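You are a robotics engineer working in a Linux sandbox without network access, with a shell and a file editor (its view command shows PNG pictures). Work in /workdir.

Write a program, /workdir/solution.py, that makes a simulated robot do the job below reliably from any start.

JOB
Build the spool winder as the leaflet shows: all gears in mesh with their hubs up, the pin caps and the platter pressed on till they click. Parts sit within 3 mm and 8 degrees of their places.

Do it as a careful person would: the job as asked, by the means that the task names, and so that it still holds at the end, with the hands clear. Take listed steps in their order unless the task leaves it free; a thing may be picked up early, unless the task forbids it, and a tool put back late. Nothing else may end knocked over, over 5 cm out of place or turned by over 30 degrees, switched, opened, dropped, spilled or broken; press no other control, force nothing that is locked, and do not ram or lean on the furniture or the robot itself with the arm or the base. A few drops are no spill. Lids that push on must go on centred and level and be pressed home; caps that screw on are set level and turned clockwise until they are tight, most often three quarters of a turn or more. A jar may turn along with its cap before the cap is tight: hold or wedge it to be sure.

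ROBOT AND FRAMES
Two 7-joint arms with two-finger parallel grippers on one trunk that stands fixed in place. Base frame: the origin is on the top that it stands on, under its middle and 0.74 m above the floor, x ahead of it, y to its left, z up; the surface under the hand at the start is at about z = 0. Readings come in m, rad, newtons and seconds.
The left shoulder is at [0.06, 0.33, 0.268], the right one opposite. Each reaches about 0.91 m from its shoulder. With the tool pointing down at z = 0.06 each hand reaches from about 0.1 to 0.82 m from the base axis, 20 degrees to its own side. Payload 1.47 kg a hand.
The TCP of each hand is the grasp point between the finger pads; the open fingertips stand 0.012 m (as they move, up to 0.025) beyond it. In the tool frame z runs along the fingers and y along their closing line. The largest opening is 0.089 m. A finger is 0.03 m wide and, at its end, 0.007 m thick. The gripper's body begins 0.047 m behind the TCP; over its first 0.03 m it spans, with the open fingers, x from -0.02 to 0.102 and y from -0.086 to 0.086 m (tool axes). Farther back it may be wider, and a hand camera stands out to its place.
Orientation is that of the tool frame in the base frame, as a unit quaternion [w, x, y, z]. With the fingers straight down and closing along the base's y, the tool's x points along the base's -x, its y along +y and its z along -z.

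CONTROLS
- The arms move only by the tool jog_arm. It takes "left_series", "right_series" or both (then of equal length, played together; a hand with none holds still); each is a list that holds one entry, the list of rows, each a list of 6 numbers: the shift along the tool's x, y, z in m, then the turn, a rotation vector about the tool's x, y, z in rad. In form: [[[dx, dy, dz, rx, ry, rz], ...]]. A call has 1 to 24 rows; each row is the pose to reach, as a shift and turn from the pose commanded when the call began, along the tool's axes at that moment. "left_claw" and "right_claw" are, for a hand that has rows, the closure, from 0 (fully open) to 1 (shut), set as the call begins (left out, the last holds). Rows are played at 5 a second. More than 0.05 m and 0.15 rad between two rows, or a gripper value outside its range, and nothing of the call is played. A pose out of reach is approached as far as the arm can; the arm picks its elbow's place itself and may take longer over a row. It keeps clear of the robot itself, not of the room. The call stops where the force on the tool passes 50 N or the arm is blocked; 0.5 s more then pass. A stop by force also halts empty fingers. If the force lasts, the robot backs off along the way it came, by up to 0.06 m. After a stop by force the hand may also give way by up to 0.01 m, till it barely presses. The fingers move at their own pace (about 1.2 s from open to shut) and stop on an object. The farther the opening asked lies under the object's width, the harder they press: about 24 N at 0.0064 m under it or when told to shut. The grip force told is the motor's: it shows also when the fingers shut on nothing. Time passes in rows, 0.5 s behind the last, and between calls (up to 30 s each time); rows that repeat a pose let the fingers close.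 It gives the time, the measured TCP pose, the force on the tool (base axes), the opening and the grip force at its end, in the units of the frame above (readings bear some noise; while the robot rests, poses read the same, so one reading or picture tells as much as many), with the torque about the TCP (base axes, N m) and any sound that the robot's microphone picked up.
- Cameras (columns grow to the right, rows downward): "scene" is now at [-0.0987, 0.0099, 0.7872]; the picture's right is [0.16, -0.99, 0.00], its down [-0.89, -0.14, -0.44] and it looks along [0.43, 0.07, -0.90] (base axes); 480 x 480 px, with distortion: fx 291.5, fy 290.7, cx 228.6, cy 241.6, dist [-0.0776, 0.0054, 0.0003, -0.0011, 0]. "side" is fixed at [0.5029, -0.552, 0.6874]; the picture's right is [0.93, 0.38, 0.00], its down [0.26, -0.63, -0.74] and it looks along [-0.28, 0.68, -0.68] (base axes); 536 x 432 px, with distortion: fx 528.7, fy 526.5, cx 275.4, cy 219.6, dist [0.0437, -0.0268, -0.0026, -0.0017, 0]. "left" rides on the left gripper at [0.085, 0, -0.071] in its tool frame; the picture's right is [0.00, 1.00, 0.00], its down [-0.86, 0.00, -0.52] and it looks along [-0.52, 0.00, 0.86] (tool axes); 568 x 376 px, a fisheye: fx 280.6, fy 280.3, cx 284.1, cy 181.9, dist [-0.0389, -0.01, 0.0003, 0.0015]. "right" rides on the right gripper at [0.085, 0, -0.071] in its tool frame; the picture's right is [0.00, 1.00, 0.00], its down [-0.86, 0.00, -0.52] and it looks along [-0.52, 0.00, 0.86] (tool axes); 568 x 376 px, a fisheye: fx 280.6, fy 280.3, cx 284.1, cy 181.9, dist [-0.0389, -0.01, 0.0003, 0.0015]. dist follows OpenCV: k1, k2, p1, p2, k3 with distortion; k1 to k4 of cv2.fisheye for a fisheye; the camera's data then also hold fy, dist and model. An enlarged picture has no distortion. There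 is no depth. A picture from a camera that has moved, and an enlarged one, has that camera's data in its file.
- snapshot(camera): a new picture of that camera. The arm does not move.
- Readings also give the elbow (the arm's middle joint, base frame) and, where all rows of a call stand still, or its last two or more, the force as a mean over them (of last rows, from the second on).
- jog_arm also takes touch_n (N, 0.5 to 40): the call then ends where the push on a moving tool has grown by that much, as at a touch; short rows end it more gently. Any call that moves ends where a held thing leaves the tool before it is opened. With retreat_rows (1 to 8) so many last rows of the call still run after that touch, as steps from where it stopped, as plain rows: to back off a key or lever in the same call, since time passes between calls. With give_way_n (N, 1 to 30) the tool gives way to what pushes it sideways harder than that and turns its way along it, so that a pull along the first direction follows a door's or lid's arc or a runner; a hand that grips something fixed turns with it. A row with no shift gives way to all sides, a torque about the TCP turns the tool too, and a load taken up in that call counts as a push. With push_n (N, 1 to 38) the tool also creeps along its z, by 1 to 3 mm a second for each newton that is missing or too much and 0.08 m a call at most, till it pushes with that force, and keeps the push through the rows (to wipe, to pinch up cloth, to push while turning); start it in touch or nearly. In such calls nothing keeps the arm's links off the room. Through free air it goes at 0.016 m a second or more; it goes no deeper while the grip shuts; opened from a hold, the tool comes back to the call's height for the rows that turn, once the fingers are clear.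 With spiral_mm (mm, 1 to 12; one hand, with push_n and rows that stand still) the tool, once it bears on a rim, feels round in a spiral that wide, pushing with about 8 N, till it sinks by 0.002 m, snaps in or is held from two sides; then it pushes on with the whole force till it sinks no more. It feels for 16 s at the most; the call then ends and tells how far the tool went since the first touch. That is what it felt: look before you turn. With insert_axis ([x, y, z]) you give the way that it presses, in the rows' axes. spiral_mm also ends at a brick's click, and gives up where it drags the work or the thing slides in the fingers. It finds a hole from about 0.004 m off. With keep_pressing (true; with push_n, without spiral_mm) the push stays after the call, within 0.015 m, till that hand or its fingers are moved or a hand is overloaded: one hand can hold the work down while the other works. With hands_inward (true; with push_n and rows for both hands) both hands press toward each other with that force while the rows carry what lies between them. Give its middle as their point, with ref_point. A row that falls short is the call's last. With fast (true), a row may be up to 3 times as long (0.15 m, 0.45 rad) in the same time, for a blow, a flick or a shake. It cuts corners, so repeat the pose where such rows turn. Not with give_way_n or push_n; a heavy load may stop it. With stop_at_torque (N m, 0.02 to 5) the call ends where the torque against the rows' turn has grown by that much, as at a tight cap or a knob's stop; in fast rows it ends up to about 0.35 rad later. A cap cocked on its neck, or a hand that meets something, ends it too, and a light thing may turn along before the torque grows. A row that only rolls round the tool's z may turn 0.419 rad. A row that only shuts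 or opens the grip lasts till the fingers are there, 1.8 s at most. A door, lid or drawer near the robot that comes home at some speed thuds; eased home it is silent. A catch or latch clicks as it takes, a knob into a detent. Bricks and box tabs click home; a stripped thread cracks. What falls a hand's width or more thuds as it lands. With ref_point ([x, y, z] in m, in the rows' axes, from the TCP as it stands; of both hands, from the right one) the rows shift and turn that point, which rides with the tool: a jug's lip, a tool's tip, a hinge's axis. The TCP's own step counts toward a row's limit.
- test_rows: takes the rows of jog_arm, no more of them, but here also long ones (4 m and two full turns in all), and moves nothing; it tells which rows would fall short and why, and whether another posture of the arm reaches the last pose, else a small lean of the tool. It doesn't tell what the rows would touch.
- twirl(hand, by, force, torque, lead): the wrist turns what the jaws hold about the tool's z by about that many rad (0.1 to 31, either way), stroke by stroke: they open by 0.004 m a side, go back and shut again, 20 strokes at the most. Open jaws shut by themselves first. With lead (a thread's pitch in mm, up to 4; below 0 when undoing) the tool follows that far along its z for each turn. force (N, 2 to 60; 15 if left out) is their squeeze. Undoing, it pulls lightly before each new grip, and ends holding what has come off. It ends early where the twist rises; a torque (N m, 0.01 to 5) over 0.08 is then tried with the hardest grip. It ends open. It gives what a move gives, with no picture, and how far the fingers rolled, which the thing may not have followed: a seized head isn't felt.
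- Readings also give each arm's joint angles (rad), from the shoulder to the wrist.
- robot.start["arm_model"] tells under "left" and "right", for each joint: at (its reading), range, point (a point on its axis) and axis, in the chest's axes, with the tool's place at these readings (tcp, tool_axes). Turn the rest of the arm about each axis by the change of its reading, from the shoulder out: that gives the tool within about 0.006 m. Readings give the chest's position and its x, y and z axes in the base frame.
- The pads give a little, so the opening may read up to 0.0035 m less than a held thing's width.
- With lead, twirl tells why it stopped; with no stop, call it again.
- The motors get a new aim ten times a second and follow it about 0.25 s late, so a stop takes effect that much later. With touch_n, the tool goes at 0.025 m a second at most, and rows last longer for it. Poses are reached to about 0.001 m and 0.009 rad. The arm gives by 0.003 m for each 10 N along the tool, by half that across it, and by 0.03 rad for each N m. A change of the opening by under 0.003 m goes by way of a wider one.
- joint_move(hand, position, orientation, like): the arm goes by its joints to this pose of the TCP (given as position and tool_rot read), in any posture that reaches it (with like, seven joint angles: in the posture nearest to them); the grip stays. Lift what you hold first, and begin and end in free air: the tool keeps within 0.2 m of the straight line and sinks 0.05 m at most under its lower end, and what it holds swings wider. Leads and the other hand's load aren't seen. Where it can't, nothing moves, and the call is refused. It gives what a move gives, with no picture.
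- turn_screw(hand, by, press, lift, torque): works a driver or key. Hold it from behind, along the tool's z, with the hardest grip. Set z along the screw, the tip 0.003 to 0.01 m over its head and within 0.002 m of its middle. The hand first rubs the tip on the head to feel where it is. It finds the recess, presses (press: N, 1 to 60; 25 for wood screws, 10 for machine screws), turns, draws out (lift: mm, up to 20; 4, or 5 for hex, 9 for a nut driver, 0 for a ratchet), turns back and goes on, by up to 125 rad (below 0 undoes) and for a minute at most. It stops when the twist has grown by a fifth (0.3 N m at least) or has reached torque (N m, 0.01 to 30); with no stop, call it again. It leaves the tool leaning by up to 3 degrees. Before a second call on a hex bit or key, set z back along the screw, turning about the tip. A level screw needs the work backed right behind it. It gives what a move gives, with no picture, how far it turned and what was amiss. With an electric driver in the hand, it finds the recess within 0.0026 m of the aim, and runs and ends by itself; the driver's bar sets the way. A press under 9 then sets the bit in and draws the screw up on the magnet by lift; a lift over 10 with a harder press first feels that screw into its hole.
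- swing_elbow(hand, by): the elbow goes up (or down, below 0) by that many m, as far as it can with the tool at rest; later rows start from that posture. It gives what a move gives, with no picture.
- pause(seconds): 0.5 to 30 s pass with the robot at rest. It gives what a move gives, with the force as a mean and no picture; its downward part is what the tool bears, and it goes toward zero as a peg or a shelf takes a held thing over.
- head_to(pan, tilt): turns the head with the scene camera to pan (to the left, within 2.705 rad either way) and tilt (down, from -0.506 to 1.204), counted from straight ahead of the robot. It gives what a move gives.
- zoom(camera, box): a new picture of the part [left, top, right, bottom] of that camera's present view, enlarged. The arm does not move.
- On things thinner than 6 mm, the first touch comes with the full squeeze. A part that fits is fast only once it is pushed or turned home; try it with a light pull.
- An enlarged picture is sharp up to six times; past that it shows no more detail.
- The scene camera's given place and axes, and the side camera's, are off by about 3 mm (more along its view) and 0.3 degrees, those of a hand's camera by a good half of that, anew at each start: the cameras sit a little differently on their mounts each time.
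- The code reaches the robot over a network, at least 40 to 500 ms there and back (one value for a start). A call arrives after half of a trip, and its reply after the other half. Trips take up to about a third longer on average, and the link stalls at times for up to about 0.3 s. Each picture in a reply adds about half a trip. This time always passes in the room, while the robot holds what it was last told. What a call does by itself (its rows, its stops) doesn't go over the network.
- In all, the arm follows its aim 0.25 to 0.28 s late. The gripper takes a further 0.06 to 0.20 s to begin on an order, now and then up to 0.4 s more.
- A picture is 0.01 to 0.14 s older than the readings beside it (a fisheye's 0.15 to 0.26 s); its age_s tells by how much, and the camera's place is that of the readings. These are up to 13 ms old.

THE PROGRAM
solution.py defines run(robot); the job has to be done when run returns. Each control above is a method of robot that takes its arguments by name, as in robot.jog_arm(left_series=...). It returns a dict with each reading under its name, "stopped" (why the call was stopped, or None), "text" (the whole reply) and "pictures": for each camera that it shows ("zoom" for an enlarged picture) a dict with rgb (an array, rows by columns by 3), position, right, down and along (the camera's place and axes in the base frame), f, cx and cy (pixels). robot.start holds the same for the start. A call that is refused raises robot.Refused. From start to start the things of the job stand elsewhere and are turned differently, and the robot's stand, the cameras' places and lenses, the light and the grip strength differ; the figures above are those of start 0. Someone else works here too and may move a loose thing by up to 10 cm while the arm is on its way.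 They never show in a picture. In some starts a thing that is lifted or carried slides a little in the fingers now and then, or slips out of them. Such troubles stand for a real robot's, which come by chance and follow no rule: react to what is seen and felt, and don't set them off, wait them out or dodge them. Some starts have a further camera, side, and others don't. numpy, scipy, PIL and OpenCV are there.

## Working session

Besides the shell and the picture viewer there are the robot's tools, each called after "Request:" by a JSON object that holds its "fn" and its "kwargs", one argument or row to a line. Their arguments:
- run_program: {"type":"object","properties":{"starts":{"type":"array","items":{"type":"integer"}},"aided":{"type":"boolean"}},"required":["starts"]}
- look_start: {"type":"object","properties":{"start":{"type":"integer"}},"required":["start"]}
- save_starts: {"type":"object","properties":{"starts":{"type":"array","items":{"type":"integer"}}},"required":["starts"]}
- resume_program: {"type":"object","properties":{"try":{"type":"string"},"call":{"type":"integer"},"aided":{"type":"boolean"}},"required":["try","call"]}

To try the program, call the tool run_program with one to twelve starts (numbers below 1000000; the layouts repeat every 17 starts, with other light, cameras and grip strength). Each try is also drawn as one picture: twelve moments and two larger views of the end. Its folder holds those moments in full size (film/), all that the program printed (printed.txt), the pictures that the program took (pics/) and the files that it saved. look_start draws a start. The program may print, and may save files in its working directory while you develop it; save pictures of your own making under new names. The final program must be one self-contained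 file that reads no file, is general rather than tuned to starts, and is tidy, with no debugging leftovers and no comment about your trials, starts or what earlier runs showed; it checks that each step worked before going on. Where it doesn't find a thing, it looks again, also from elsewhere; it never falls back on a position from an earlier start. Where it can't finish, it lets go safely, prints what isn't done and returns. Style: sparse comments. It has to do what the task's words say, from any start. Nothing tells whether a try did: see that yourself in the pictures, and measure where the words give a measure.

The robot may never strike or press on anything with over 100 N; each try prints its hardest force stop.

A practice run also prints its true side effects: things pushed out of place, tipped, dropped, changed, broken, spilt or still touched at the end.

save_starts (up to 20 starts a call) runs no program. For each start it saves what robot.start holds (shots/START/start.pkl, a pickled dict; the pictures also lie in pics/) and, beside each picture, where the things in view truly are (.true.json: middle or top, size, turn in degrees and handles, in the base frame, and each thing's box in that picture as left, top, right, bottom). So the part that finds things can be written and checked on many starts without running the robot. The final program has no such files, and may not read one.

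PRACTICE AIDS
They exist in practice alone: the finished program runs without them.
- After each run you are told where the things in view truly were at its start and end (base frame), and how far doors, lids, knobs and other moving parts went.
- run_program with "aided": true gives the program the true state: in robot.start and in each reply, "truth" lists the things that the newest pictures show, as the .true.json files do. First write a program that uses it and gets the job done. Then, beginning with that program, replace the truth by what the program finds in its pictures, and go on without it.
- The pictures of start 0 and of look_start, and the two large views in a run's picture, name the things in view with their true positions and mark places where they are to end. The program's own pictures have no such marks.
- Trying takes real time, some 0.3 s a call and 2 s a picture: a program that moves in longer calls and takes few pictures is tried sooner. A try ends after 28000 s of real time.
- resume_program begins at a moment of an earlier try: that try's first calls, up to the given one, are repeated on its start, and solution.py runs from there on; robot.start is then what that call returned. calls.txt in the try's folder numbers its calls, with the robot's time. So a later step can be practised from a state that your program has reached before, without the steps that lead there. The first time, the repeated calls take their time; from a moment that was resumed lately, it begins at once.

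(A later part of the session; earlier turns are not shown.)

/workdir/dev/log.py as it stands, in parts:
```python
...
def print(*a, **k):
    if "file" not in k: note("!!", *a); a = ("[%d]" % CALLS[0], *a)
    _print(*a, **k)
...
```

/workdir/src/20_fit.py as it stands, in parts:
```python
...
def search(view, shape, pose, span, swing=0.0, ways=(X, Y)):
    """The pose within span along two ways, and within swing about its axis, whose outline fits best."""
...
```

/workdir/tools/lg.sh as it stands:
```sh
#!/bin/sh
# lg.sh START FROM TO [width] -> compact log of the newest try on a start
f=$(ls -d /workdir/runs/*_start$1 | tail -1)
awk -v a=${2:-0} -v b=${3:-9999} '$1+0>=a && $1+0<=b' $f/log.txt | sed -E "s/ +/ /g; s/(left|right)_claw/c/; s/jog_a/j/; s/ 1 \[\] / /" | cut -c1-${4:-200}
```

```bash
cd /workdir && cat > tools/slides.py <<'EOF'
import sys,re,glob,numpy as np
for f in sorted(glob.glob('/workdir/runs/%s_start*/log.txt'%sys.argv[1])):
    print(f); tcp=None; step=''; out=[]
    for l in open(f):
        if '=====' in l:
            if out: print('  ',step,' | '.join(out))
            out=[]; step=l.split()[0]+' '+l.split('=====')[1].strip()[:6]
        m=re.search(r'-> \[([^\]]*)\]',l)
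        if m: tcp=np.array(m.group(1).split(),float)
        m=re.search(r'grasp(0| ) +\(([-\d.]+) ([-\d.]+) ([-\d.]+) .*TRUE \[([^\]]*)\] y\S+ t(\d+) z([\d.]+)',l)
        if m:
            d=np.array(m.group(5).split(),float)-tcp
            if m.group(1)=='0':
                if not out: out.append('g0 %s %s %s'%m.group(2,3,4))
            else: out.append('%s %s %s T(r%.1f z%.1f t%s)'%(*m.group(2,3,4),np.hypot(*d[:2]),tcp[2]-1e3*float(m.group(7)),m.group(6)))
    if out: print('  ',step,' | '.join(out))
EOF
python3 tools/slides.py 019 | cut -c1-190
```

```text
/workdir/runs/019_start34/log.txt
   31 sun ge g0 -0.3 -0.1 35.2 | -1.9 -2.0 36.1 T(r2.3 z35.0 t0) | -1.9 -1.5 36.4 T(r2.4 z35.4 t0)
   52 bush g0 -0.2 -0.1 34.3 | -1.9 -0.1 35.8 T(r2.6 z34.4 t0) | -2.2 0.2 35.9 T(r2.4 z33.9 t1)
   74 bush g0 0.4 0.5 34.7 | -1.4 0.3 35.7 T(r2.3 z33.7 t0) | -1.1 0.2 35.6 T(r2.5 z35.0 t1)
/workdir/runs/019_start35/log.txt
   46 sun ge g0 0.1 -0.4 35.7 | 0.1 -1.0 36.4 T(r0.9 z35.6 t0) | 0.1 -1.1 36.4 T(r0.5 z35.6 t0)
   65 bush g0 -0.6 0.3 33.8 | -1.6 -1.0 35.0 T(r0.6 z33.7 t0) | -1.8 -1.0 35.0 T(r0.3 z34.6 t1)
   84 bush g0 -0.3 -0.1 34.3 | -1.6 -0.6 35.3 T(r0.4 z34.4 t0) | -1.7 -1.1 35.5 T(r0.2 z34.4 t1)
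   116 bush g0 -1.0 -0.0 34.2 | -0.5 -0.8 34.3 T(r0.4 z33.9 t0) | 0.0 -0.8 34.0 T(r0.6 z33.5 t0)
   151 planet g0 0.7 0.5 35.2 | 1.3 -1.1 35.4 T(r1.9 z35.3 t0) | 1.4 -1.0 35.7 T(r1.9 z34.4 t0)
   170 planet g0 0.1 -0.0 35.2 | 0.3 -0.9 35.3 T(r0.5 z35.3 t0) | -0.0 -0.8 35.4 T(r1.3 z35.4 t0) | 0.1 -0.7 35.3 T(r1.5 z35.0 t0) | 0.2 -0.9 35.4 T(r1.2 z35.5 t0)
   202 planet g0 -0.4 0.3 35.8 | -0.4 -0.9 36.2 T(r0.3 z35.3 t0) | -0.4 -0.8 36.3 T(r0.3 z35.2 t0)
   235 pin ca g0 -0.6 -0.2 27.2 | -1.6 -0.9 28.8 T(r0.7 z27.7 t0) | -1.9 -1.1 29.1 T(r0.6 z27.0 t0)
   260 pin ca g0 -1.9 -1.1 29.1
   270 pin ca g0 -0.5 1.2 27.1 | -0.7 -1.0 27.7 T(r0.9 z26.5 t0) | -0.8 -0.7 27.8 T(r0.4 z27.1 t1)
   292 pin ca g0 -0.1 0.1 27.2 | -0.3 -1.2 28.4 T(r0.6 z27.8 t0) | -0.8 -1.1 28.8 T(r1.7 z26.6 t0)
   315 pin ca g0 -0.3 0.2 27.3 | -1.3 -1.0 28.6 T(r0.4 z27.0 t0) | -1.3 -1.0 28.5 T(r0.4 z26.7 t0)
   350 ring g g0 -0.1 -49.1 44.4 | 0.7 -50.9 44.8 T(r50.1 z45.2 t0) | 1.0 -51.0 44.8 T(r50.5 z44.4 t0)
   381 platte g0 -0.3 -0.6 40.7 | -0.7 -1.5 41.5 T(r0.6 z40.6 t0) | -0.7 -1.4 41.6 T(r0.3 z41.3 t0)
/workdir/runs/019_start36/log.txt
   23 sun ge g0 -0.3 -0.0 35.5 | -0.5 -2.1 36.1 T(r3.0 z34.8 t0) | -0.5 -1.9 36.3 T(r2.8 z35.9 t0)
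   43 bush g0 0.0 0.3 34.7 | 0.1 -1.8 34.5 T(r2.2 z35.0 t0) | 0.5 -1.8 34.1 T(r1.7 z34.8 t1)
   62 bush g0 -0.3 0.7 34.3 | 0.2 -1.8 34.3 T(r1.2 z33.7 t0) | 0.9 -1.8 33.8 T(r1.8 z34.0 t0)
   81 bush g0 15.0 -0.0 35.7 | 15.2 -2.1 35.4 T(r0.9 z38.6 t0) | -0.9 -2.7 35.0 T(r3.8 z33.6 t0) | -0.9 -2.0 34.9 T(r3.0 z33.1 t1)
   114 planet g0 0.0 -0.3 34.6 | -0.3 -1.9 35.1 T(r2.2 z34.1 t0) | -0.3 -2.0 35.2 T(r3.2 z34.1 t0)
   133 planet g0 -0.5 -0.1 34.7 | -0.6 -1.8 34.6 T(r2.3 z34.3 t0) | -0.7 -2.1 34.8 T(r2.2 z34.3 t0) | -0.6 -2.0 34.8 T(r2.6 z34.5 t0)
   158 planet g0 0.8 0.1 35.4 | 1.1 -2.2 36.1 T(r4.5 z36.1 t0) | 1.0 -2.4 36.1 T(r4.0 z35.7 t0) | 1.1 -2.3 36.2 T(r3.6 z36.7 t0)
   186 pin ca g0 0.5 0.7 26.7 | -0.3 -1.6 27.8 T(r2.8 z26.9 t0) | -0.6 -1.9 27.6 T(r3.7 z26.7 t1)
   208 pin ca g0 0.0 -0.1 26.6 | -0.9 -2.3 27.5 T(r3.2 z26.7 t0) | -0.8 -2.1 27.9 T(r3.1 z25.8 t0)
   231 pin ca g0 -0.3 -0.3 27.0 | -1.2 -2.1 27.8 T(r2.9 z27.1 t0) | -1.3 -2.3 28.1 T(r2.7 z27.2 t1)
   253 ring g g0 -0.7 -49.9 43.0 | -1.9 -52.3 43.0 T(r50.5 z44.9 t0) | -1.7 -52.2 43.1 T(r50.5 z43.3 t0)
   278 platte g0 0.8 -0.3 39.4 | 0.1 0.4 42.2 T(r1.3 z41.5 t0) | -0.3 0.7 42.2 T(r1.0 z41.5 t0)
/workdir/runs/019_start37/log.txt
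   48 sun ge g0 -0.3 0.3 34.6 | -0.8 1.3 35.8 T(r1.3 z35.1 t0) | -1.0 1.3 35.8 T(r1.9 z35.2 t0) | -0.9 1.4 35.9 T(r1.5 z35.1 t0) | -1.0 1.4 35.8 T(r2.2 z34.6 t0)
   79 bush g0 -0.1 -0.3 35.0 | 0.5 0.7 34.7 T(r2.3 z35.2 t0) | 0.7 1.1 35.0 T(r2.5 z35.0 t1)
   100 bush g0 0.2 0.4 34.6 | -1.3 1.2 35.8 T(r1.6 z34.0 t0) | -1.4 1.3 36.0 T(r2.1 z34.3 t1)
   120 bush g0 1.0 0.4 33.8 | -0.3 1.1 34.6 T(r0.6 z34.2 t0) | -0.3 1.1 34.8 T(r1.2 z33.7 t1)
   141 planet g0 -0.9 -0.8 35.4 | -0.6 0.9 35.8 T(r0.9 z34.8 t0) | -0.8 1.0 35.9 T(r0.4 z36.2 t0)
   160 planet g0 0.2 -0.8 35.1 | -0.0 0.5 35.4 T(r0.4 z35.2 t0) | -0.1 1.1 35.5 T(r0.3 z35.3 t0)
   179 planet g0 -0.0 0.7 35.2 | -0.1 1.3 35.6 T(r1.8 z35.3 t0) | -0.2 1.2 35.6 T(r1.6 z34.8 t0)
   200 pin ca g0 0.7 0.6 27.8 | -0.7 1.1 28.6 T(r1.1 z27.0 t0) | -0.5 1.0 28.6 T(r1.3 z27.6 t0)
   223 pin ca g0 -0.3 -1.2 27.7 | -0.7 1.0 28.5 T(r0.7 z27.3 t1) | -0.9 1.0 28.3 T(r0.9 z27.7 t1)
   246 pin ca g0 -0.0 0.5 26.9 | -0.4 1.3 27.3 T(r0.4 z27.0 t0) | -0.3 1.0 27.8 T(r0.7 z26.6 t1)
   268 ring g g0 -0.4 50.0 44.5 | -0.0 50.7 45.0 T(r50.8 z45.1 t0) | -0.4 50.8 44.8 T(r50.2 z45.0 t0)
   291 platte g0 -0.8 0.6 39.6 | -1.5 0.8 40.0 T(r0.7 z40.4 t0) | -1.4 0.7 40.2 T(r0.8 z39.6 t0)
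/workdir/runs/019_start41/log.txt
   80 sun ge g0 -0.1 -0.2 34.6 | -0.8 0.0 35.4 T(r1.8 z35.0 t0) | -0.6 0.3 35.2 T(r0.5 z34.0 t0)
   109 bush g0 0.3 0.6 33.5 | -0.8 -0.7 34.3 T(r0.6 z33.5 t0) | -0.7 0.3 34.5 T(r0.9 z33.1 t1)
   128 bush g0 -0.4 -0.2 34.3 | -1.4 -0.3 35.5 T(r1.0 z34.8 t0) | -1.9 -0.1 35.6 T(r0.9 z33.7 t1)
   148 bush g0 0.3 0.6 34.3 | -1.1 -0.0 35.6 T(r0.6 z33.6 t0) | -0.3 0.8 36.3 T(r1.1 z34.3 t1)
   167 planet g0 0.7 -0.2 35.5 | 0.4 -0.0 35.7 T(r0.7 z35.2 t0) | 0.3 0.2 35.6 T(r1.2 z34.9 t0)
   186 planet g0 -0.0 0.6 35.8 | -0.0 0.0 36.1 T(r1.3 z35.8 t0) | 0.0 -0.0 36.5 T(r1.2 z35.3 t0)
   205 planet g0 16.4 0.2 36.0 | 16.5 1.3 36.3 T(r4.5 z38.8 t0) | 0.9 0.1 35.5 T(r1.9 z34.9 t0) | 0.9 -0.1 35.6 T(r1.3 z35.1 t0)
/workdir/runs/019_start42/log.txt
   94 sun ge g0 0.5 0.1 35.5 | 0.5 1.1 35.1 T(r1.6 z35.0 t0) | 0.6 1.1 35.2 T(r0.8 z35.6 t0)
   130 bush g0 0.1 -0.4 33.4 | -1.2 1.1 32.8 T(r0.7 z31.8 t1) | -1.0 0.9 32.8 T(r0.6 z31.4 t1)
   161 bush g0 0.1 0.0 34.2 | -1.3 1.0 35.3 T(r0.5 z33.8 t0) | -1.0 0.8 35.4 T(r0.7 z34.7 t1) | -1.2 1.0 35.3 T(r1.1 z34.4 t1)
   198 bush g0 0.1 0.3 35.4 | 0.9 0.9 35.5 T(r1.8 z35.4 t0) | 0.1 1.2 36.0 T(r1.6 z34.8 t0)
   229 planet g0 0.1 0.2 35.9 | -0.5 0.8 35.8 T(r1.1 z36.3 t0) | -0.0 0.8 36.2 T(r1.1 z35.2 t0)
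   266 planet g0 -0.6 -0.9 35.3 | -0.7 1.1 35.5 T(r0.3 z34.8 t0) | -0.7 1.2 35.5 T(r0.5 z34.6 t0)
   305 planet g0 0.7 -0.2 34.9 | 0.5 0.6 35.3 T(r1.8 z34.9 t0) | 0.6 0.9 35.3 T(r2.3 z34.1 t0)
   351 pin ca g0 -0.2 1.0 26.6 | -0.6 0.9 27.2 T(r0.7 z26.8 t0) | -0.8 0.8 27.2 T(r0.1 z26.1 t0)
   378 pin ca g0 -1.0 -0.2 26.8 | -1.8 1.2 25.4 T(r0.4 z24.2 t1) | -1.4 0.9 25.5 T(r0.8 z24.6 t0)
   421 pin ca g0 -0.0 0.1 27.0 | -0.5 0.9 28.0 T(r1.5 z26.5 t0) | -0.7 0.9 27.8 T(r1.1 z26.9 t0)
   457 ring g g0 -0.0 49.2 45.0 | -0.0 50.2 45.8 T(r49.9 z45.2 t0) | 0.0 50.6 45.5 T(r50.3 z45.7 t0)
   499 platte g0 -0.8 -0.3 40.1 | -0.8 1.0 40.5 T(r0.1 z40.1 t0) | -0.8 0.8 40.6 T(r0.6 z40.4 t1)
   539 platte g0 -0.4 -0.0 39.5 | 1.3 0.6 38.4 T(r1.3 z41.1 t3) | 1.7 0.8 38.0 T(r0.1 z38.4 t1)
```

```bash
cd /workdir && tools/lg.sh 35 347 362 220 | grep -v "fit " ; echo; cat runs/019_start42/printed.txt; tools/lg.sh 42 30 110 220 | grep -v "fit " | head -120
```

```text
 347 442 j l 5 [ 0. 0. -20.] -> [355. 374.4 116.3] F [-0.6, -0.2, -0.5] w 0.023 0.1 q [-0.1 -0.4 -0. 2.8 -0. 0.8 0.5] 
 348 443 j l 2 [-0.73 0.32 -5.1 ] -> [355.2 374.5 121. ] F [0.4, 0.2, 0.3] w 0.023 0.1 q [-0.1 -0.4 -0. 2.8 -0. 0.8 0.5] 
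 349 445 j l 3 [ 0. 0. -48.6] -> [354.3 373.6 170.4] F [0.3, 0.4, -0.3] w 0.023 0.1 q [-0.1 -0.5 -0. 2.7 -0. 1. 0.5] 
 350 445 ===== ring gear
 350 445 == approach left 6.6 (187.7 530.6 44.3 y-30.0 t180.0) [ 0.06 -1.18 0.82 2.81 0.75 1.42 0.83]
 350 445 !! ring gear: no way was found for the left arm
 350 445 ===== ring gear
 350 445 == approach left 6.6 (187.7 530.6 44.3 y-30.0 t180.0) [ 0.06 -1.18 0.82 2.81 0.75 1.42 0.83]
 350 445 !! ring gear: no way was found for the left arm
 350 445 ===== ring gear
 350 445 == approach left 6.8 (197.9 522.8 44.3 y135.0 t180.0) [ 0.01 -1.19 0.82 2.81 0.75 1.42 -2.1 ]
 350 445 !! ring gear: no way was found for the left arm
 350 445 ===== ring gear
 350 445 == approach left 6.8 (175.7 535.6 44.3 y-15.0 t180.0) [ 0.12 -1.19 0.81 2.81 0.75 1.43 0.62]
 350 445 !! ring gear: no way was found for the left arm
 350 445 ===== ring gear
 350 445 == approach left 7.4 (197.9 522.8 44.3 y-45.0 t180.0) [ 0.01 -1.19 0.82 2.81 0.75 1.42 1.04]
 350 445 !! ring gear: no way was found for the left arm
 350 445 ===== ring gear
 350 445 == approach left 7.4 (187.7 530.6 44.3 y150.0 t180.0) [-0.37 -0.53 1.03 2.47 -2.61 -1.04 0.83]
 351 476 joint l -> [439.8 366.7 224.6] F [0.7, -1.0, 0.6] w 0.023 0.2 q [-0.1 -0.5 -0.2 2.7 0.4 0.7 0.3] 
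 352 477 joint l -> [492.1 426.1 287.1] F [0.0, 0.1, -1.0] w 0.023 0.0 q [ 0. -0.5 -0.3 2.6 0.7 0.4 0.1] 
 353 478 joint l -> [490.5 526.8 317.7] F [-0.1, -0.2, -0.8] w 0.023 0.0 q [ 0.1 -0.5 -0.4 2.6 1.1 0.1 -0.1] 
 354 479 joint l -> [433.8 617.8 298.1] F [-1.6, 0.0, -0.9] w 0.023 0.0 q [ 0.2 -0.5 -0.6 2.6 1.4 -0.2 -0.2] 
 355 481 joint l -> [342.9 654.9 241.4] F [-0.5, 0.1, -1.3] w 0.023 0.1 q [ 0.2 -0.5 -0.7 2.5 1.9 -0.5 -0.5] 
 356 482 joint l -> [252.5 618.2 185.8] F [-0.2, -0.1, -0.9] w 0.023 0.0 q [ 0.3 -0.5 -0.9 2.5 2.2 -0.7 -0.6] 
 357 483 joint l -> [187.9 530.2 169.7] F [-0.5, 0.5, -0.8] w 0.023 0.0 q [ 0.4 -0.5 -1. 2.5 2.6 -1. -0.8] 
 359 486 j l 7 [ -3.16 -1.63 103.7 ] {'c': 0.78} -> [189. 527.6 66.1] F [-0.2, -0.2, -0.3] w 0.0197 0.0 q [ 0.7 -0.4 -1.5 2.6 2.5 -0.7 -0.8] 
 361 488 j l 6 [ 0.34 1.23 22. ] {'touch_n': 5} -> [189.7 528.6 44.5] F [1.4, 0.6, -0.3] w 0.0197 0.0 q [ 0.9 -0.4 -1.7 2.6 2.5 -0.6 -0.7] 
 362 489 j l 1 [0. 0. 0.] {'c': 1.0} -> [189.8 528.5 44.4] F [0.0, 0.9, 0.3] w 0.0077 28.2 q [ 0.9 -0.4 -1.7 2.6 2.5 -0.6 -0.7] 

[46] sun gear: no way was found for the left arm
[58] sun gear: no way was found for the left arm
[65] sun gear: no way was found for the left arm
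[77] sun gear: no way was found for the left arm
[87] sun gear: no way was found for the left arm
[94] sun gear: no way was found for the left arm
[347] pin cap: the pin cap is no longer where it was
[539] platter: the platter is not home
[560] calls 560 time 712.3 cpu 90
 30 7 == found [('plane', 360, 196, 0), ('pin c', 470, 173, 0), ('pin c', 423, 156, 0), ('bush', 400, 82, 0), ('sun g', 61, 144, 0), ('plane', 172, 83, 0), ('pin c', 260, 202, 0), ('plane', 437, 265, 0), ('bush', 354, 28
 30 7 ===== sun gear
 30 7 == approach left 15.0 (61.4 144.0 35.1 y45.0 t180.0) [-0.47 -0.61 -0.74 2.63 2.68 -1.04 1.49]
 31 20 joint l -> [406. 349.6 612. ] F [0.1, 0.9, 0.5] w 0.0889 0.0 q [ 0. -0.7 0.1 1.8 -0.3 1.3 -0.2] 
 32 21 joint l -> [451.5 325.8 633.1] F [-0.2, 0.2, 0.2] w 0.0889 0.0 q [ 0.1 -0.7 0.2 2. -0.6 1. -0.3] 
 33 22 joint l -> [476.9 210.2 656.1] F [0.1, 0.0, 0.7] w 0.0889 0.1 q [ 0.1 -0.7 0.3 2.1 -1. 0.7 -0.5] 
 34 24 joint l -> [446.4 57.8 619. ] F [1.0, 0.9, -0.4] w 0.0889 0.1 q [ 0.2 -0.7 0.4 2.2 -1.3 0.3 -0.7] 
 35 26 joint l -> [355.2 -64.8 510.7] F [0.1, 0.2, 0.6] w 0.0889 0.0 q [ 0.3 -0.6 0.4 2.3 -1.6 0. -0.9] 
 36 27 joint l -> [229.7 -93.4 361.1] F [-0.7, 0.9, -0.5] w 0.0889 0.1 q [ 0.3 -0.6 0.5 2.4 -2. -0.3 -1.1] 
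 37 29 joint l -> [117.5 -11.3 228.4] F [0.2, -1.3, -0.8] w 0.0889 0.0 q [ 0.4 -0.6 0.6 2.5 -2.3 -0.7 -1.3] 
 38 29 joint_move REFUSED it found no way there; nothing moved [ 0.47 -0.61 0.74 2.63 -2.68 -1.04 -1.49]
 39 30 joint l -> [163.6 -68.7 290.1] F [-0.3, -0.3, -0.2] w 0.0889 0.1 q [ 0.4 -0.6 0.6 2.4 -2.2 -0.5 -1.2] 
 40 31 joint l -> [ 95.5 22.4 205.7] F [0.1, -0.2, -0.3] w 0.0889 0.1 q [ 0.4 -0.6 0.7 2.5 -2.4 -0.8 -1.3] 
 41 31 joint_move REFUSED it found no way there; nothing moved [ 0.47 -0.61 0.74 2.63 -2.68 -1.04 -1.49]
 42 32 joint l -> [116.9 4.7 211.8] F [-0.9, -0.2, -0.3] w 0.0889 0.0 q [ 0.4 -0.6 0.6 2.6 -2.4 -0.7 -1.3] 
 43 32 joint_move REFUSED it found no way there; nothing moved [ 0.47 -0.61 0.74 2.63 -2.68 -1.04 -1.49]
 44 33 joint l -> [187.5 -77.6 299.4] F [-0.6, -1.0, -0.4] w 0.0889 0.1 q [ 0.4 -0.6 0.6 2.4 -2.1 -0.5 -1.2] 
 45 34 joint l -> [102.8 13.2 208.1] F [-0.1, -0.2, 0.1] w 0.0889 0.0 q [ 0.4 -0.6 0.6 2.6 -2.4 -0.7 -1.3] 
 46 34 joint_move REFUSED it found no way there; nothing moved [ 0.47 -0.61 0.74 2.63 -2.68 -1.04 -1.49]
 46 34 !! sun gear: no way was found for the left arm
 46 34 ===== sun gear
 46 34 == approach left 14.6 (61.4 144.0 35.1 y45.0 t180.0) [-0.47 -0.61 -0.74 2.63 2.68 -1.04 1.49]
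 47 34 joint_move REFUSED it found no way there; nothing moved [ 0.47 -0.61 0.74 2.63 -2.68 -1.04 -1.49]
 48 36 joint l -> [151. -55.4 269.5] F [-0.3, -0.2, 0.7] w 0.0889 0.0 q [ 0.4 -0.6 0.6 2.5 -2.2 -0.6 -1.2] 
 49 37 joint l -> [ 91.8 33. 200.2] F [1.0, 0.2, 0.2] w 0.0889 0.0 q [ 0.4 -0.6 0.7 2.6 -2.4 -0.8 -1.4] 
 50 37 joint_move REFUSED it found no way there; nothing moved [ 0.47 -0.61 0.74 2.63 -2.68 -1.04 -1.49]
 51 39 joint l -> [190.4 -66.7 279. ] F [-0.5, -0.2, 0.4] w 0.0889 0.1 q [ 0.3 -0.5 0.6 2.4 -2.2 -0.5 -1.2] 
 52 40 joint l -> [103.3 21.1 202.7] F [-1.2, 0.0, -1.3] w 0.0889 0.1 q [ 0.4 -0.6 0.7 2.5 -2.4 -0.8 -1.3] 
 53 40 joint_move REFUSED it found no way there; nothing moved [ 0.47 -0.61 0.74 2.63 -2.68 -1.04 -1.49]
 54 41 joint l -> [181.5 -76.3 294. ] F [-0.4, -0.4, -0.5] w 0.0889 0.0 q [ 0.4 -0.6 0.6 2.4 -2.1 -0.5 -1.2] 
 55 42 joint l -> [ 278.8 -105.2 417.1] F [-0.1, -0.1, 0.1] w 0.0889 0.1 q [ 0.3 -0.6 0.5 2.3 -1.9 -0.2 -1. ] 
 56 44 joint l -> [177.9 -78.6 298.9] F [-0.6, 0.9, -0.6] w 0.0889 0.0 q [ 0.4 -0.6 0.6 2.5 -2.1 -0.5 -1.2] 
 57 45 joint l -> [100.7 13.8 207.9] F [0.2, 0.3, -0.5] w 0.0889 0.0 q [ 0.4 -0.6 0.7 2.5 -2.4 -0.7 -1.3] 
 58 45 joint_move REFUSED it found no way there; nothing moved [ 0.47 -0.61 0.74 2.63 -2.68 -1.04 -1.49]
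 58 45 !! sun gear: no way was found for the left arm
 58 45 ===== sun gear
 58 45 == approach left 15.1 (61.4 144.0 35.1 y45.0 t180.0) [-0.47 -0.61 -0.74 2.63 2.68 -1.04 1.49]
 59 45 joint_move REFUSED it found no way there; nothing moved [ 0.47 -0.61 0.74 2.63 -2.68 -1.04 -1.49]
 60 46 joint l -> [115.7 -5.3 223. ] F [-0.3, -0.2, 0.3] w 0.0889 0.1 q [ 0.4 -0.6 0.6 2.5 -2.3 -0.7 -1.3] 
 61 46 joint_move REFUSED it found no way there; nothing moved [ 0.47 -0.61 0.74 2.63 -2.68 -1.04 -1.49]
 62 48 joint l -> [ 62.8 96.2 173.9] F [-0.5, 0.0, 0.8] w 0.0889 0.0 q [ 0.4 -0.6 0.7 2.6 -2.6 -1. -1.4] 
 63 48 joint_move REFUSED it found no way there; nothing moved [ 0.47 -0.61 0.74 2.63 -2.68 -1.04 -1.49]
 64 49 joint l -> [114.8 53.5 174.1] F [1.1, -0.3, -0.1] w 0.0889 0.1 q [ 0.4 -0.6 0.6 2.6 -2.4 -0.8 -1.4] 
 65 49 joint_move REFUSED it found no way there; nothing moved [ 0.47 -0.61 0.74 2.63 -2.68 -1.04 -1.49]
 65 49 !! sun gear: no way was found for the left arm
 65 49 ===== sun gear
 65 49 == approach left 14.8 (61.4 144.0 35.1 y30.0 t180.0) [-0.47 -0.61 -0.74 2.63 2.68 -1.04 1.75]
 66 49 joint_move REFUSED it found no way there; nothing moved [ 0.47 -0.61 0.74 2.63 -2.68 -1.04 -1.75]
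 67 50 joint l -> [114.3 2.6 215.3] F [-0.1, 0.0, 0.0] w 0.0889 0.0 q [ 0.4 -0.6 0.6 2.5 -2.4 -0.7 -1.5] 
 68 50 joint_move REFUSED it found no way there; nothing moved [ 0.47 -0.61 0.74 2.63 -2.68 -1.04 -1.75]
 69 52 joint l -> [208.1 -89.9 333.3] F [-0.2, -0.2, -0.2] w 0.0889 0.0 q [ 0.3 -0.6 0.6 2.4 -2.1 -0.4 -1.3] 
 70 53 joint l -> [320.7 -90.7 477.9] F [0.1, 0.0, -0.1] w 0.0889 0.1 q [ 0.3 -0.6 0.5 2.3 -1.7 -0.1 -1.1] 
 71 55 joint l -> [414.5 -3.7 598.3] F [0.1, 0.5, 1.2] w 0.0889 0.0 q [ 0.2 -0.6 0.4 2.2 -1.4 0.2 -0.9] 
 72 57 joint l -> [317.5 -91.2 481.5] F [-0.4, 0.1, -0.1] w 0.0889 0.0 q [ 0.3 -0.6 0.5 2.3 -1.7 -0.1 -1.1] 
 73 58 joint l -> [203. -92. 339.7] F [0.3, -1.1, 0.2] w 0.0889 0.2 q [ 0.4 -0.6 0.6 2.4 -2. -0.4 -1.3] 
 74 59 joint l -> [108.4 -1.5 221.7] F [0.1, 0.1, 0.8] w 0.0889 0.0 q [ 0.4 -0.6 0.6 2.5 -2.4 -0.7 -1.5] 
 75 59 joint_move REFUSED it found no way there; nothing moved [ 0.47 -0.61 0.74 2.63 -2.68 -1.04 -1.75]
 76 60 joint l -> [ 80.8 69. 188.8] F [-0.7, 0.1, 0.0] w 0.0889 0.1 q [ 0.4 -0.6 0.7 2.6 -2.5 -0.9 -1.6] 
 77 60 joint_move REFUSED it found no way there; nothing moved [ 0.47 -0.61 0.74 2.63 -2.68 -1.04 -1.75]
 77 60 !! sun gear: no way was found for the left arm
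 77 60 ===== sun gear
 77 60 == approach left 15.4 (61.4 144.0 35.1 y180.0 t180.0) [-0.47 -0.61 -0.74 2.63 2.68 -1.04 -0.87]
 78 62 joint l -> [126.2 -20.2 239.9] F [-0.5, -0.2, 0.2] w 0.0889 0.0 q [ 0.4 -0.6 0.6 2.5 -2.3 -0.7 -1.4] 
 79 64 joint l -> [191.1 -78.7 319.8] F [-0.4, 0.3, -0.7] w 0.0889 0.1 q [ 0.4 -0.7 0.6 2.5 -2.1 -0.4 -1.1] 
 80 66 joint l -> [103.9 8.5 214.2] F [-0.4, -0.1, 0.3] w 0.0889 0.0 q [ 0.4 -0.6 0.7 2.5 -2.4 -0.7 -0.1] 
 81 66 joint_move REFUSED it found no way there; nothing moved [ 0.47 -0.61 0.74 2.63 -2.68 -1.04 0.87]
 82 68 joint l -> [ 84.1 93.6 175.4] F [0.7, -1.3, -0.2] w 0.0889 0.0 q [ 0.4 -0.6 0.7 2.6 -2.5 -0.9 0.7] 
 83 68 joint_move REFUSED it found no way there; nothing moved [ 0.47 -0.61 0.74 2.63 -2.68 -1.04 0.87]
 84 69 joint l -> [ 89.4 79.7 182.2] F [-0.2, -0.1, 0.4] w 0.0889 0.1 q [ 0.4 -0.6 0.7 2.6 -2.5 -0.9 0.7] 
 85 69 joint_move REFUSED it found no way there; nothing moved [ 0.47 -0.61 0.74 2.63 -2.68 -1.04 0.87]
 86 70 joint l -> [ 89. 50.4 192.8] F [0.1, 0.3, -1.4] w 0.0889 0.0 q [ 0.5 -0.6 0.7 2.6 -2.5 -0.8 0.7] 
 87 70 joint_move REFUSED it found no way there; nothing moved [ 0.47 -0.61 0.74 2.63 -2.68 -1.04 0.87]
 87 70 !! sun gear: no way was found for the left arm
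 87 70 ===== sun gear
 87 70 == approach left 15.1 (61.4 144.0 35.1 y-165.0 t180.0) [-0.47 -0.61 -0.74 2.63 2.68 -1.04 -1.13]
 88 70 joint_move REFUSED it found no way there; nothing moved [ 0.47 -0.61 0.74 2.63 -2.68 -1.04 1.13]
 89 72 joint l -> [ 78.6 59.7 187.5] F [0.6, 0.2, 0.5] w 0.0889 0.1 q [ 0.4 -0.6 0.7 2.6 -2.5 -0.9 0.9] 
 90 72 joint_move REFUSED it found no way there; nothing moved [ 0.47 -0.61 0.74 2.63 -2.68 -1.04 1.13]
 91 74 joint l -> [137.1 95.8 296. ] F [0.3, 0.2, 0.2] w 0.0889 0.0 q [ 0.4 -0.8 0.3 2.5 -2.6 -1.1 0.7] 
 92 74 joint_move REFUSED it found no way there; nothing moved [ 0.47 -0.61 0.74 2.63 -2.68 -1.04 1.13]
 93 76 joint l -> [154.8 79.6 220. ] F [-0.7, 0.1, 0.2] w 0.0889 0.0 q [ 0.4 -0.6 0.4 2.6 -2.6 -0.9 0.7] 
 94 76 joint_move REFUSED it found no way there; nothing moved [ 0.47 -0.61 0.74 2.63 -2.68 -1.04 1.13]
 94 76 !! sun gear: no way was found for the left arm
 94 76 ===== sun gear
 94 76 == approach left 15.3 (61.4 144.0 35.1 y45.0 t180.0) [-0.47 -0.61 -0.74 2.63 2.68 -1.04 1.49]
 95 78 joint l -> [242.8 -28.5 319.2] F [-0.2, 0.3, 0.0] w 0.0889 0.0 q [ 0.3 -0.6 0.4 2.5 -2.2 -0.5 0.2] 
 96 79 joint l -> [126.3 29.8 218.1] F [-0.1, -0.6, -0.4] w 0.0889 0.1 q [ 0.4 -0.6 0.6 2.5 -2.4 -0.8 -0.7] 
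 97 81 joint l -> [ 61.3 144.1 169. ] F [-0.2, -1.0, -0.4] w 0.0889 0.1 q [ 0.5 -0.6 0.7 2.6 -2.7 -1. -1.5] 
 99 84 j l 8 [ 1.52 2.9 118.9 ] {'c': 0.69} -> [ 64.1 142.3 51.7] F [0.2, 0.5, 0.7] w 0.0278 0.0 q [ 0.2 -0.2 1.2 2.7 -2.7 -0.5 -1.4] 
 101 86 j l 5 [ 0.01 0.04 16. ] {'touch_n': 5} -> [ 64.3 143.8 34.9] F [1.0, 0.2, 0.5] w 0.0278 0.0 q [-0. -0.2 1.4 2.8 -2.6 -0.5 -1.5] 
 102 87 j l 1 [0. 0. 0.] {'c': 1.0} -> [ 64.3 142.8 35.5] F [0.6, 0.2, -1.6] w 0.016 28.1 q [-0.1 -0.2 1.4 2.8 -2.6 -0.5 -1.5] 
 103 89 j l 7 [ 0. 0. -134.9] -> [ 63.8 140.8 169.2] F [-0.7, 0.1, 0.3] w 0.016 27.4 q [ 0.4 -0.6 0.8 2.6 -2.6 -1. -1.5] 
 103 89 == approach left load 13.2 (224.8 365.9 89.5 y-74.4 t179.7) [-0.8 -0.65 0.64 2.68 -2.7 -1.05 -2.33]
 104 91 joint l -> [111.7 -17.9 234.1] F [-0.1, 0.2, 0.5] w 0.016 28.1 q [ 0.4 -0.6 0.7 2.5 -2.3 -0.7 -1.3] 
 105 92 joint l -> [ 215.4 -103.5 373.4] F [0.8, -0.2, -0.4] w 0.016 27.2 q [ 0.3 -0.6 0.5 2.4 -1.9 -0.4 -1.1] 
 106 92 joint_move REFUSED it found no way there; nothing moved [ 0.27 -0.65 0.43 2.28 -1.5 -0.1 -0.84]
 107 93 joint l -> [316.7 -90.3 507.5] F [1.2, -0.4, 1.0] w 0.016 28.0 q [ 0.3 -0.6 0.4 2.3 -1.5 -0.2 -0.8] 
 108 95 joint l -> [406.8 -4.2 605.8] F [-0.5, -0.7, -0.3] w 0.016 27.8 q [ 0.3 -0.7 0.3 2.2 -1.2 0.1 -0.6] 
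 109 96 joint l -> [460.2 110.5 651.4] F [0.2, -0.1, -0.1] w 0.016 27.9 q [ 0.2 -0.7 0.2 2.1 -0.8 0.4 -0.4] 
 110 97 joint l -> [475.7 208. 648.6] F [0.7, 0.8, -0.8] w 0.016 28.1 q [ 0.2 -0.7 0.1 2. -0.4 0.6 -0.2] 
```

```bash
cd /workdir && tools/lg.sh 42 484 560 200 | grep -v "fit planet\|fit sun\|grasp0" | sed -E 's/ q \[[^]]*\]//' | awk '!(/fit base/ && ++n%2==1)'
```

```text
 484 598 joint_move REFUSED it found no way there; nothing moved [ 0.77 -0.59 -0.65 2.28 1.85 -0.24 1.43]
 485 599 joint l -> [569.7 407.6 486.2] F [-0.2, 0.1, -0.2] w 0.0073 27.9 
 486 600 joint l -> [541.4 416.6 376.4] F [0.9, 0.2, -0.8] w 0.0073 28.1 
 487 602 joint l -> [435.2 402.5 234.1] F [0.2, -0.1, -0.7] w 0.0073 27.9 
 488 603 joint l -> [277.9 364.5 170.2] F [0.9, -0.8, -0.1] w 0.0073 28.2 
 489 603 fit base (227.1 368.1 0.0 y120.2 t0.0) q0.89
 490 603 fit ring gear (227.8 366.3 124.4 y-13.2 t0.4) q0.50
 490 603 grasp (-0.0 50.2 45.8 y-78.9 t179.6) [227.7 366.22 141.38] TRUE [228. 366. 142.] y7.0 t0 z0.125
 491 606 j l 5 [ 1.1 0.52 31.35] -> [278.1 363.6 139.7] F [0.4, 0.4, -1.3] w 0.0073 27.6 
 492 606 fit base (228.0 367.8 0.0 y120.3 t0.0) q0.83
 493 606 fit ring gear (227.8 368.2 94.2 y-16.8 t0.1) q0.51
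 493 606 grasp (0.0 50.6 45.5 y-78.7 t179.6) [227.74 368.22 111.2 ] TRUE [228. 368. 111.] y3.0 t0 z0.094
 494 609 j l 2 [ 0.69 -1.17 0.25] -> [278.9 362.3 139.1] F [1.1, -0.9, -0.8] w 0.0073 28.1 
 495 614 j l 21 [-0.29 -0.06 42. ] {'touch_n': 6} -> [278.5 361.8 99.5] F [-0.1, -1.1, 0.4] w 0.0073 27.8 TOUCH 
 495 614 short 0.1 [ 0.13 -0.87]
 496 616 j l 1 [0. 0. 0.] {'c': 0.86} -> [278.5 361.9 99.4] F [-0.2, -0.4, 0.1] w 0.0124 0.1 
 497 617 j l 5 [ 0. 0. -20.] -> [279.6 362.2 120.1] F [-0.3, 0.0, -0.4] w 0.0124 0.1 
 498 619 j l 3 [ 0. -0. -50.5] -> [278.9 362.6 167.8] F [-0.5, -0.5, -0.8] w 0.0124 0.1 
 499 619 fit base (227.6 367.7 0.0 y120.2 t0.0) q0.79
 499 619 fit ring gear (228.1 367.0 54.2 y-17.5 t0.0) q0.58
 499 619 fit ring gear (228.2 367.0 54.4 y-17.5 t0.0) q0.59
 499 619 ===== platter
 499 619 == approach left 0.5 (431.2 501.5 39.5 y120.0 t180.0) [ 0.43 -0.13 -0. 2.36 0. 0.91 -1.66]
 500 623 joint l -> [387.4 439.5 189.8] F [0.6, -0.5, 0.4] w 0.0124 0.0 
 501 624 joint l -> [476.2 485.8 248. ] F [0.1, -0.5, -0.1] w 0.0124 0.0 
 502 626 joint l -> [537. 491.3 300.9] F [0.2, 0.6, 0.6] w 0.0124 0.0 
 503 628 joint l -> [567.3 469.6 314. ] F [0.8, -0.4, -0.3] w 0.0124 0.0 
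 504 629 joint l -> [561.9 451.8 280.2] F [-0.2, 1.1, -0.3] w 0.0124 0.0 
 505 630 joint l -> [514.1 459.6 219.7] F [-0.1, -1.0, -0.5] w 0.0124 0.0 
 506 631 joint l -> [431. 501.8 170.5] F [-0.7, 0.0, 0.4] w 0.0124 0.1 
 507 631 fit platter (435.1 505.4 0.0 y-13.2 t0.0) q0.61
 508 634 j l 7 [ 1.41 5.38 92.5 ] {'c': 0.3} -> [435.9 505.4 77.9] F [0.9, 0.0, -0.2] w 0.0624 0.1 
 509 634 fit platter (436.1 504.8 0.1 y-13.0 t0.0) q0.58
 510 637 j l 10 [-0.99 0.51 38. ] {'touch_n': 5} -> [436. 505.6 39.7] F [-0.2, 0.1, -0.5] w 0.0624 0.0 
 511 639 j l 1 [0. 0. 0.] {'c': 1.0} -> [436.1 505.7 40.1] F [-0.6, -0.3, 0.8] w 0.0497 27.4 
 512 642 j l 7 [ 0. 0. -130.5] -> [436. 502.7 171.1] F [-1.0, -0.2, -0.7] w 0.0497 27.2 
 512 642 == approach left load 8.5 (227.9 368.6 122.1 y103.1 t179.7) [-0.81 -0.64 0.68 2.66 -2.7 -1.05 0.87]
 513 643 joint l -> [513.4 458.6 220.1] F [-1.0, -0.2, -0.2] w 0.0497 27.3 
 514 644 joint l -> [554. 451.7 278.3] F [0.3, 0.5, -0.3] w 0.0497 26.8 
 515 646 joint l -> [551. 472.4 312.2] F [-0.6, -0.2, -0.8] w 0.0497 27.0 
 516 647 joint l -> [510.7 496.7 299.9] F [-0.3, -0.2, -0.4] w 0.0497 26.9 
 517 648 joint l -> [439.2 492.8 247.2] F [-0.4, -0.7, -0.4] w 0.0497 26.9 
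 518 650 joint l -> [342.2 445.8 189.7] F [0.8, -0.8, 0.2] w 0.0497 27.0 
 519 651 joint l -> [227.9 369. 169.1] F [0.5, -1.5, 0.0] w 0.0497 27.3 
 520 651 fit base (229.5 366.9 0.0 y120.1 t0.0) q0.81
 520 651 fit ring gear (229.8 366.7 54.2 y-17.2 t0.0) q0.50
 521 651 fit platter (228.9 368.3 128.6 y-29.9 t0.5) q0.57
 521 651 grasp (-0.8 1.0 40.5 y133.3 t179.3) [228.94 368.1 152.57] TRUE [228. 369. 153.] y90.0 t0 z0.129
 522 655 j l 6 [-1.05 0.57 35.48] -> [230.4 368. 133.4] F [-0.6, 0.9, 0.0] w 0.0497 27.1 
 523 655 fit base (228.3 369.3 0.0 y120.3 t0.0) q0.78
 523 655 fit ring gear (229.6 368.5 54.2 y-18.6 t0.0) q0.26
 524 655 fit platter (231.4 367.0 92.8 y-30.0 t0.1) q0.56
 524 655 grasp (-0.8 0.8 40.6 y133.3 t179.4) [231.39 366.94 116.81] TRUE [231. 368. 117.] y90.0 t1 z0.093
 525 659 j l 2 [ 2.71 -0.48 -0.1 ] -> [228.9 370.4 133.4] F [-0.1, -1.0, -0.3] w 0.0497 26.9 
 526 661 j l 8 [ 0.17 0.03 15. ] {'touch_n': 6} -> [227.9 369.7 128. ] F [0.4, 0.4, -0.7] w 0.0497 26.9 TOUCH 
 527 662 j l 5 [ 0.68 -0.12 8.4 ] {'touch_n': 6} -> [227.8 370.5 126.8] F [-0.6, 0.1, -0.6] w 0.0497 26.5 TOUCH 
 528 664 j l 4 [-0.14 -0.21 7.21] {'touch_n': 6} -> [227.8 370.2 126.3] F [0.5, -0.1, -0.5] w 0.0497 27.2 TOUCH 
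 528 664 short 3.7 [ 0.16 -0.05]
 529 665 j l 1 [0. 0. 0.] {'c': 0.39} -> [227.2 371.1 126.3] F [0.3, 0.4, 0.2] w 0.0551 0.1 
 530 666 j l 5 [ -1.6 0.54 -39.89] -> [228.7 368.4 166.6] F [0.5, -1.0, 0.2] w 0.0551 0.1 
 531 668 j l 1 [0. 0. 0.] {'c': 0.87} -> [228.8 368.3 166.5] F [0.3, -0.1, 0.0] w 0.0122 0.3 
 532 670 j l 8 [ 0. 0. 15.] {'touch_n': 6} -> [228.4 369.1 160.1] F [-0.1, 0.3, 0.2] w 0.0122 0.1 TOUCH 
 533 671 j l 5 [0.02 0.25 8.9 ] {'touch_n': 6} -> [228.7 368.8 160. ] F [-0.3, -1.2, 1.7] w 0.0122 0.0 TOUCH 
 533 671 short 5.8 [ 0.1 -0.36]
 534 673 j l 7 [0. 0. 0.] {'push_n': 8} -> [228.5 368.9 159.8] F [1.0, -2.1, 7.6] w 0.0122 0.0 
 535 675 j l 7 [0. 0. 0.] {'push_n': 12} -> [228.5 368.9 159.7] F [-0.1, -1.7, 10.6] w 0.0122 0.1 
 536 677 j l 7 [0. 0. 0.] {'push_n': 18} -> [228.7 368.8 159.6] F [-0.7, -2.2, 18.0] w 0.0122 0.0 
 537 678 j l 4 [ 0.4 -0.06 -14.6 ] -> [227.4 370.1 165.9] F [-0.3, 0.2, 0.3] w 0.0122 0.1 
 538 680 j l 3 [-1.22 0.92 -8.3 ] -> [228.3 368.3 175. ] F [-0.5, -0.7, 0.0] w 0.0122 0.0 
 539 680 fit base (229.6 367.2 0.0 y120.2 t0.0) q0.70
 539 680 fit ring gear (229.9 366.4 54.2 y-14.9 t0.0) q0.27
 539 680 fit platter (229.2 368.8 82.1 y-29.6 t0.0) q0.38
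 539 680 fit platter (229.1 368.9 83.6 y-29.3 t0.0) q0.41
 539 680 !! platter: the platter is not home
 539 680 ===== platter
 539 680 == approach left 7.7 (229.1 368.9 123.1 y90.0 t180.0) [-0.81 -0.64 0.68 2.66 -2.7 -1.05 1.1 ]
 540 684 joint l -> [229.3 368.8 170.1] F [0.0, -0.1, -0.2] w 0.0122 0.1 
 541 684 fit platter (228.6 368.6 83.6 y-28.7 t0.0) q0.36
 542 686 j l 1 [-0.32 -0.47 8.94] {'c': 0.3} -> [228.5 369.1 160.6] F [1.2, 0.0, -1.1] w 0.0621 0.0 
 543 686 fit platter (228.4 368.4 83.8 y-28.9 t0.0) q0.36
 544 689 j l 10 [-0.16 -0.27 38. ] {'touch_n': 5} -> [228.3 368.8 122.9] F [-0.8, -0.8, 0.4] w 0.0621 0.2 
 545 691 j l 1 [0. 0. 0.] {'c': 1.0} -> [228.3 368.8 123.1] F [-0.1, 0.9, -0.2] w 0.0503 27.6 
 546 692 j l 3 [ 0. 0. -46.94] -> [227.3 367.7 169.9] F [-0.1, 0.6, -0.5] w 0.0497 26.5 
 546 692 == approach left load 8.1 (229.6 367.6 121.5 y89.3 t179.8) [-0.82 -0.64 0.67 2.67 -2.7 -1.04 1.1 ]
 547 693 joint l -> [229. 367.7 169.1] F [0.1, -0.5, -0.6] w 0.0497 26.4 
 548 693 fit base (228.4 369.1 0.0 y120.2 t0.0) q0.82
 548 693 fit ring gear (229.5 368.8 54.2 y-17.7 t0.0) q0.39
 549 693 fit platter (229.6 369.0 130.7 y-25.1 t2.2) q0.45
 549 693 grasp (1.3 0.6 38.4 y114.4 t177.7) [229.67 368.04 154.66] TRUE [229. 369. 156.] y95.0 t3 z0.128
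 550 698 j l 6 [ 1.5 -0.76 37.55] -> [227.9 369. 132.4] F [-0.6, -0.5, -0.9] w 0.0497 26.6 
 551 698 fit base (228.5 369.2 0.0 y120.1 t0.0) q0.78
 551 698 fit ring gear (230.0 368.0 54.2 y-18.1 t0.0) q0.39
 552 698 fit platter (229.0 369.0 94.3 y-29.3 t1.3) q0.53
 552 698 grasp (1.7 0.8 38.0 y113.8 t176.4) [228.97 368.48 118.33] TRUE [228. 369. 119.] y90.0 t1 z0.094
 553 701 j l 2 [-0.2 0.19 0.4 ] -> [228.4 368.4 132.3] F [-0.2, -0.2, -0.5] w 0.0497 26.7 
 554 704 j l 8 [ 0.94 -0.11 14.97] {'touch_n': 6} -> [229. 368.1 119.7] F [0.6, -0.3, 0.3] w 0.0497 26.5 TOUCH {'heard': 'snap'}
 554 704 short -0.4 [ 0.04 -0.77]
 555 705 j l 1 [0. 0. 0.] {'c': 0.38} -> [229. 368.1 119.7] F [0.3, 0.5, 0.1] w 0.0555 0.0 
 556 707 j l 6 [ -2.64 1.48 -46.41] -> [231.1 368.7 167. ] F [0.5, -0.4, 0.1] w 0.0555 0.1 
 557 708 j l 1 [0. 0. 0.] {'c': 0.87} -> [231.2 368.7 166.9] F [0.4, 0.8, -0.2] w 0.012 0.1 
 558 711 j l 8 [ 0. 0. 15.] {'touch_n': 6} -> [229.5 368.5 155.4] F [0.8, -0.1, 1.0] w 0.012 0.0 TOUCH 
 558 711 short 1.2 [-0.51 0.47]
 559 712 j l 5 [ -0.47 0.51 -18.8 ] -> [231. 368.3 174.6] F [0.1, 0.3, -0.5] w 0.012 0.1 
 560 712 fit base (229.7 367.0 0.0 y120.2 t0.0) q0.83
 560 712 fit ring gear (229.8 367.5 54.2 y-16.1 t0.0) q0.35
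 560 712 fit platter (229.9 367.8 82.0 y-29.9 t0.0) q0.56
 560 712 fit platter (229.9 367.9 82.0 y-30.0 t0.0) q0.57
 560 712 !! calls 560 time 712.3 cpu 90
```

```bash
cd /workdir && for s in 35 36 37; do echo == $s; tools/lg.sh $s 0 999 200 | sed -n '/===== ring/,$p' | grep -v "fit planet\|fit sun\|grasp\|joint\|approach\|no way" | sed -E 's/ q \[[^]]*\]//' | awk '!(/fit base/ && ++n%2==1)' | tail -34 | grep "fit\|short\|snap\|push"; done
```

```text
== 35
 381 515 fit base (378.6 392.4 0.0 y-84.9 t0.0) q0.76
 381 515 fit ring gear (379.7 392.0 54.4 y-150.5 t0.0) q0.55
 381 515 fit ring gear (379.8 391.8 54.9 y-150.6 t0.0) q0.57
 383 519 fit platter (368.0 589.2 0.0 y-1.5 t0.0) q0.61
 385 522 fit platter (368.1 588.5 -0.1 y-1.6 t0.0) q0.56
 390 530 fit base (379.6 392.8 0.0 y-84.8 t0.0) q0.82
 390 530 fit ring gear (380.3 392.0 54.4 y-151.1 t0.0) q0.56
 391 530 fit platter (379.3 394.3 128.1 y-54.8 t0.4) q0.51
 393 535 fit base (381.1 392.7 0.0 y-84.9 t0.0) q0.85
 393 535 fit ring gear (380.0 391.9 54.3 y-150.0 t0.0) q0.41
 394 535 fit platter (380.1 393.3 93.7 y-55.0 t0.1) q0.53
 396 542 j l 8 [-0.01 -0.06 15. ] {'touch_n': 6} -> [380.6 391.1 122.6] F [0.8, 1.0, 3.4] w 0.0502 27.9 {'heard': 'snap'}
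 396 542 short -1.0 [0.41 0.54]
 400 548 short 1.0 [-0.03 -0.24]
 402 550 fit base (378.6 392.4 0.0 y-84.8 t0.0) q0.88
 402 550 fit ring gear (379.2 392.5 54.4 y-149.8 t0.0) q0.27
 402 550 fit platter (380.3 392.3 81.9 y-54.7 t0.0) q0.56
 402 550 fit platter (380.3 392.4 81.4 y-54.9 t0.0) q0.57
== 36
 278 414 fit base (286.6 171.2 0.0 y92.4 t0.0) q0.77
 278 414 fit ring gear (286.8 171.3 54.2 y37.7 t0.0) q0.60
 278 414 fit ring gear (287.0 171.3 54.5 y37.7 t0.0) q0.61
 281 422 fit platter (379.7 366.8 -0.1 y10.7 t0.0) q0.60
 283 424 fit platter (379.5 366.5 -0.1 y10.7 t0.0) q0.52
 289 434 fit base (288.2 172.2 0.0 y91.7 t0.0) q0.74
 289 434 fit ring gear (289.4 171.5 54.2 y37.6 t0.0) q0.46
 290 434 fit platter (285.8 170.2 127.3 y-1.5 t0.4) q0.50
 292 439 fit base (290.4 172.3 0.0 y92.0 t0.0) q0.89
 292 439 fit ring gear (289.6 170.7 54.2 y35.9 t0.0) q0.37
 293 439 fit platter (288.5 171.5 93.3 y1.5 t0.3) q0.49
 295 445 j l 8 [ 0.21 0. 15. ] {'touch_n': 6} -> [291. 171.4 122.8] F [-0.1, 0.6, 0.7] w 0.0496 25.2 TOUCH {'heard': 'snap'}
 295 445 short -1.4 [ 0.65 -0.14]
 299 453 short 0.9 [-0.41 -0.05]
 301 454 fit base (290.9 172.0 0.0 y92.6 t0.0) q0.82
 301 454 fit ring gear (289.7 170.5 54.2 y35.1 t0.0) q0.25
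 301 454 fit platter (291.0 171.4 81.9 y1.9 t0.0) q0.47
 301 454 fit platter (290.9 171.3 80.5 y2.0 t0.0) q0.54
== 37
 291 466 fit base (144.6 -92.8 0.0 y82.0 t0.0) q0.79
 291 466 fit ring gear (144.2 -93.3 54.1 y-42.9 t0.0) q0.57
 291 466 fit ring gear (144.3 -93.3 54.1 y-42.9 t0.0) q0.57
 294 474 fit platter (444.0 322.3 0.0 y-17.9 t0.0) q0.63
 296 477 fit platter (443.7 322.0 -0.0 y-18.0 t0.0) q0.58
 302 490 fit base (144.6 -94.1 0.0 y81.9 t0.0) q0.78
 302 490 fit ring gear (144.6 -94.7 54.1 y-42.5 t0.0) q0.53
 303 490 fit platter (143.5 -93.2 130.4 y-9.1 t0.4) q0.53
 305 495 fit base (146.1 -94.3 0.0 y81.9 t0.0) q0.85
 305 495 fit ring gear (144.6 -94.8 54.1 y-43.4 t0.0) q0.41
 306 495 fit platter (145.3 -93.9 93.4 y-8.1 t0.1) q0.53
 308 502 j l 8 [-0.01 0.03 15. ] {'touch_n': 6} -> [146.7 -94.9 121.7] F [0.0, -0.3, -0.7] w 0.0492 26.6 TOUCH {'heard': 'snap'}
 308 502 short -0.5 [0.58 0.19]
 312 510 short 1.1 [-0.2 -0.99]
 314 512 fit base (144.7 -94.0 0.0 y81.9 t0.0) q0.84
 314 512 fit ring gear (143.4 -93.2 54.2 y-40.2 t0.0) q0.24
 314 512 fit platter (145.6 -95.6 81.8 y-7.4 t0.0) q0.55
 314 512 fit platter (145.6 -95.5 81.3 y-7.5 t0.0) q0.57
```

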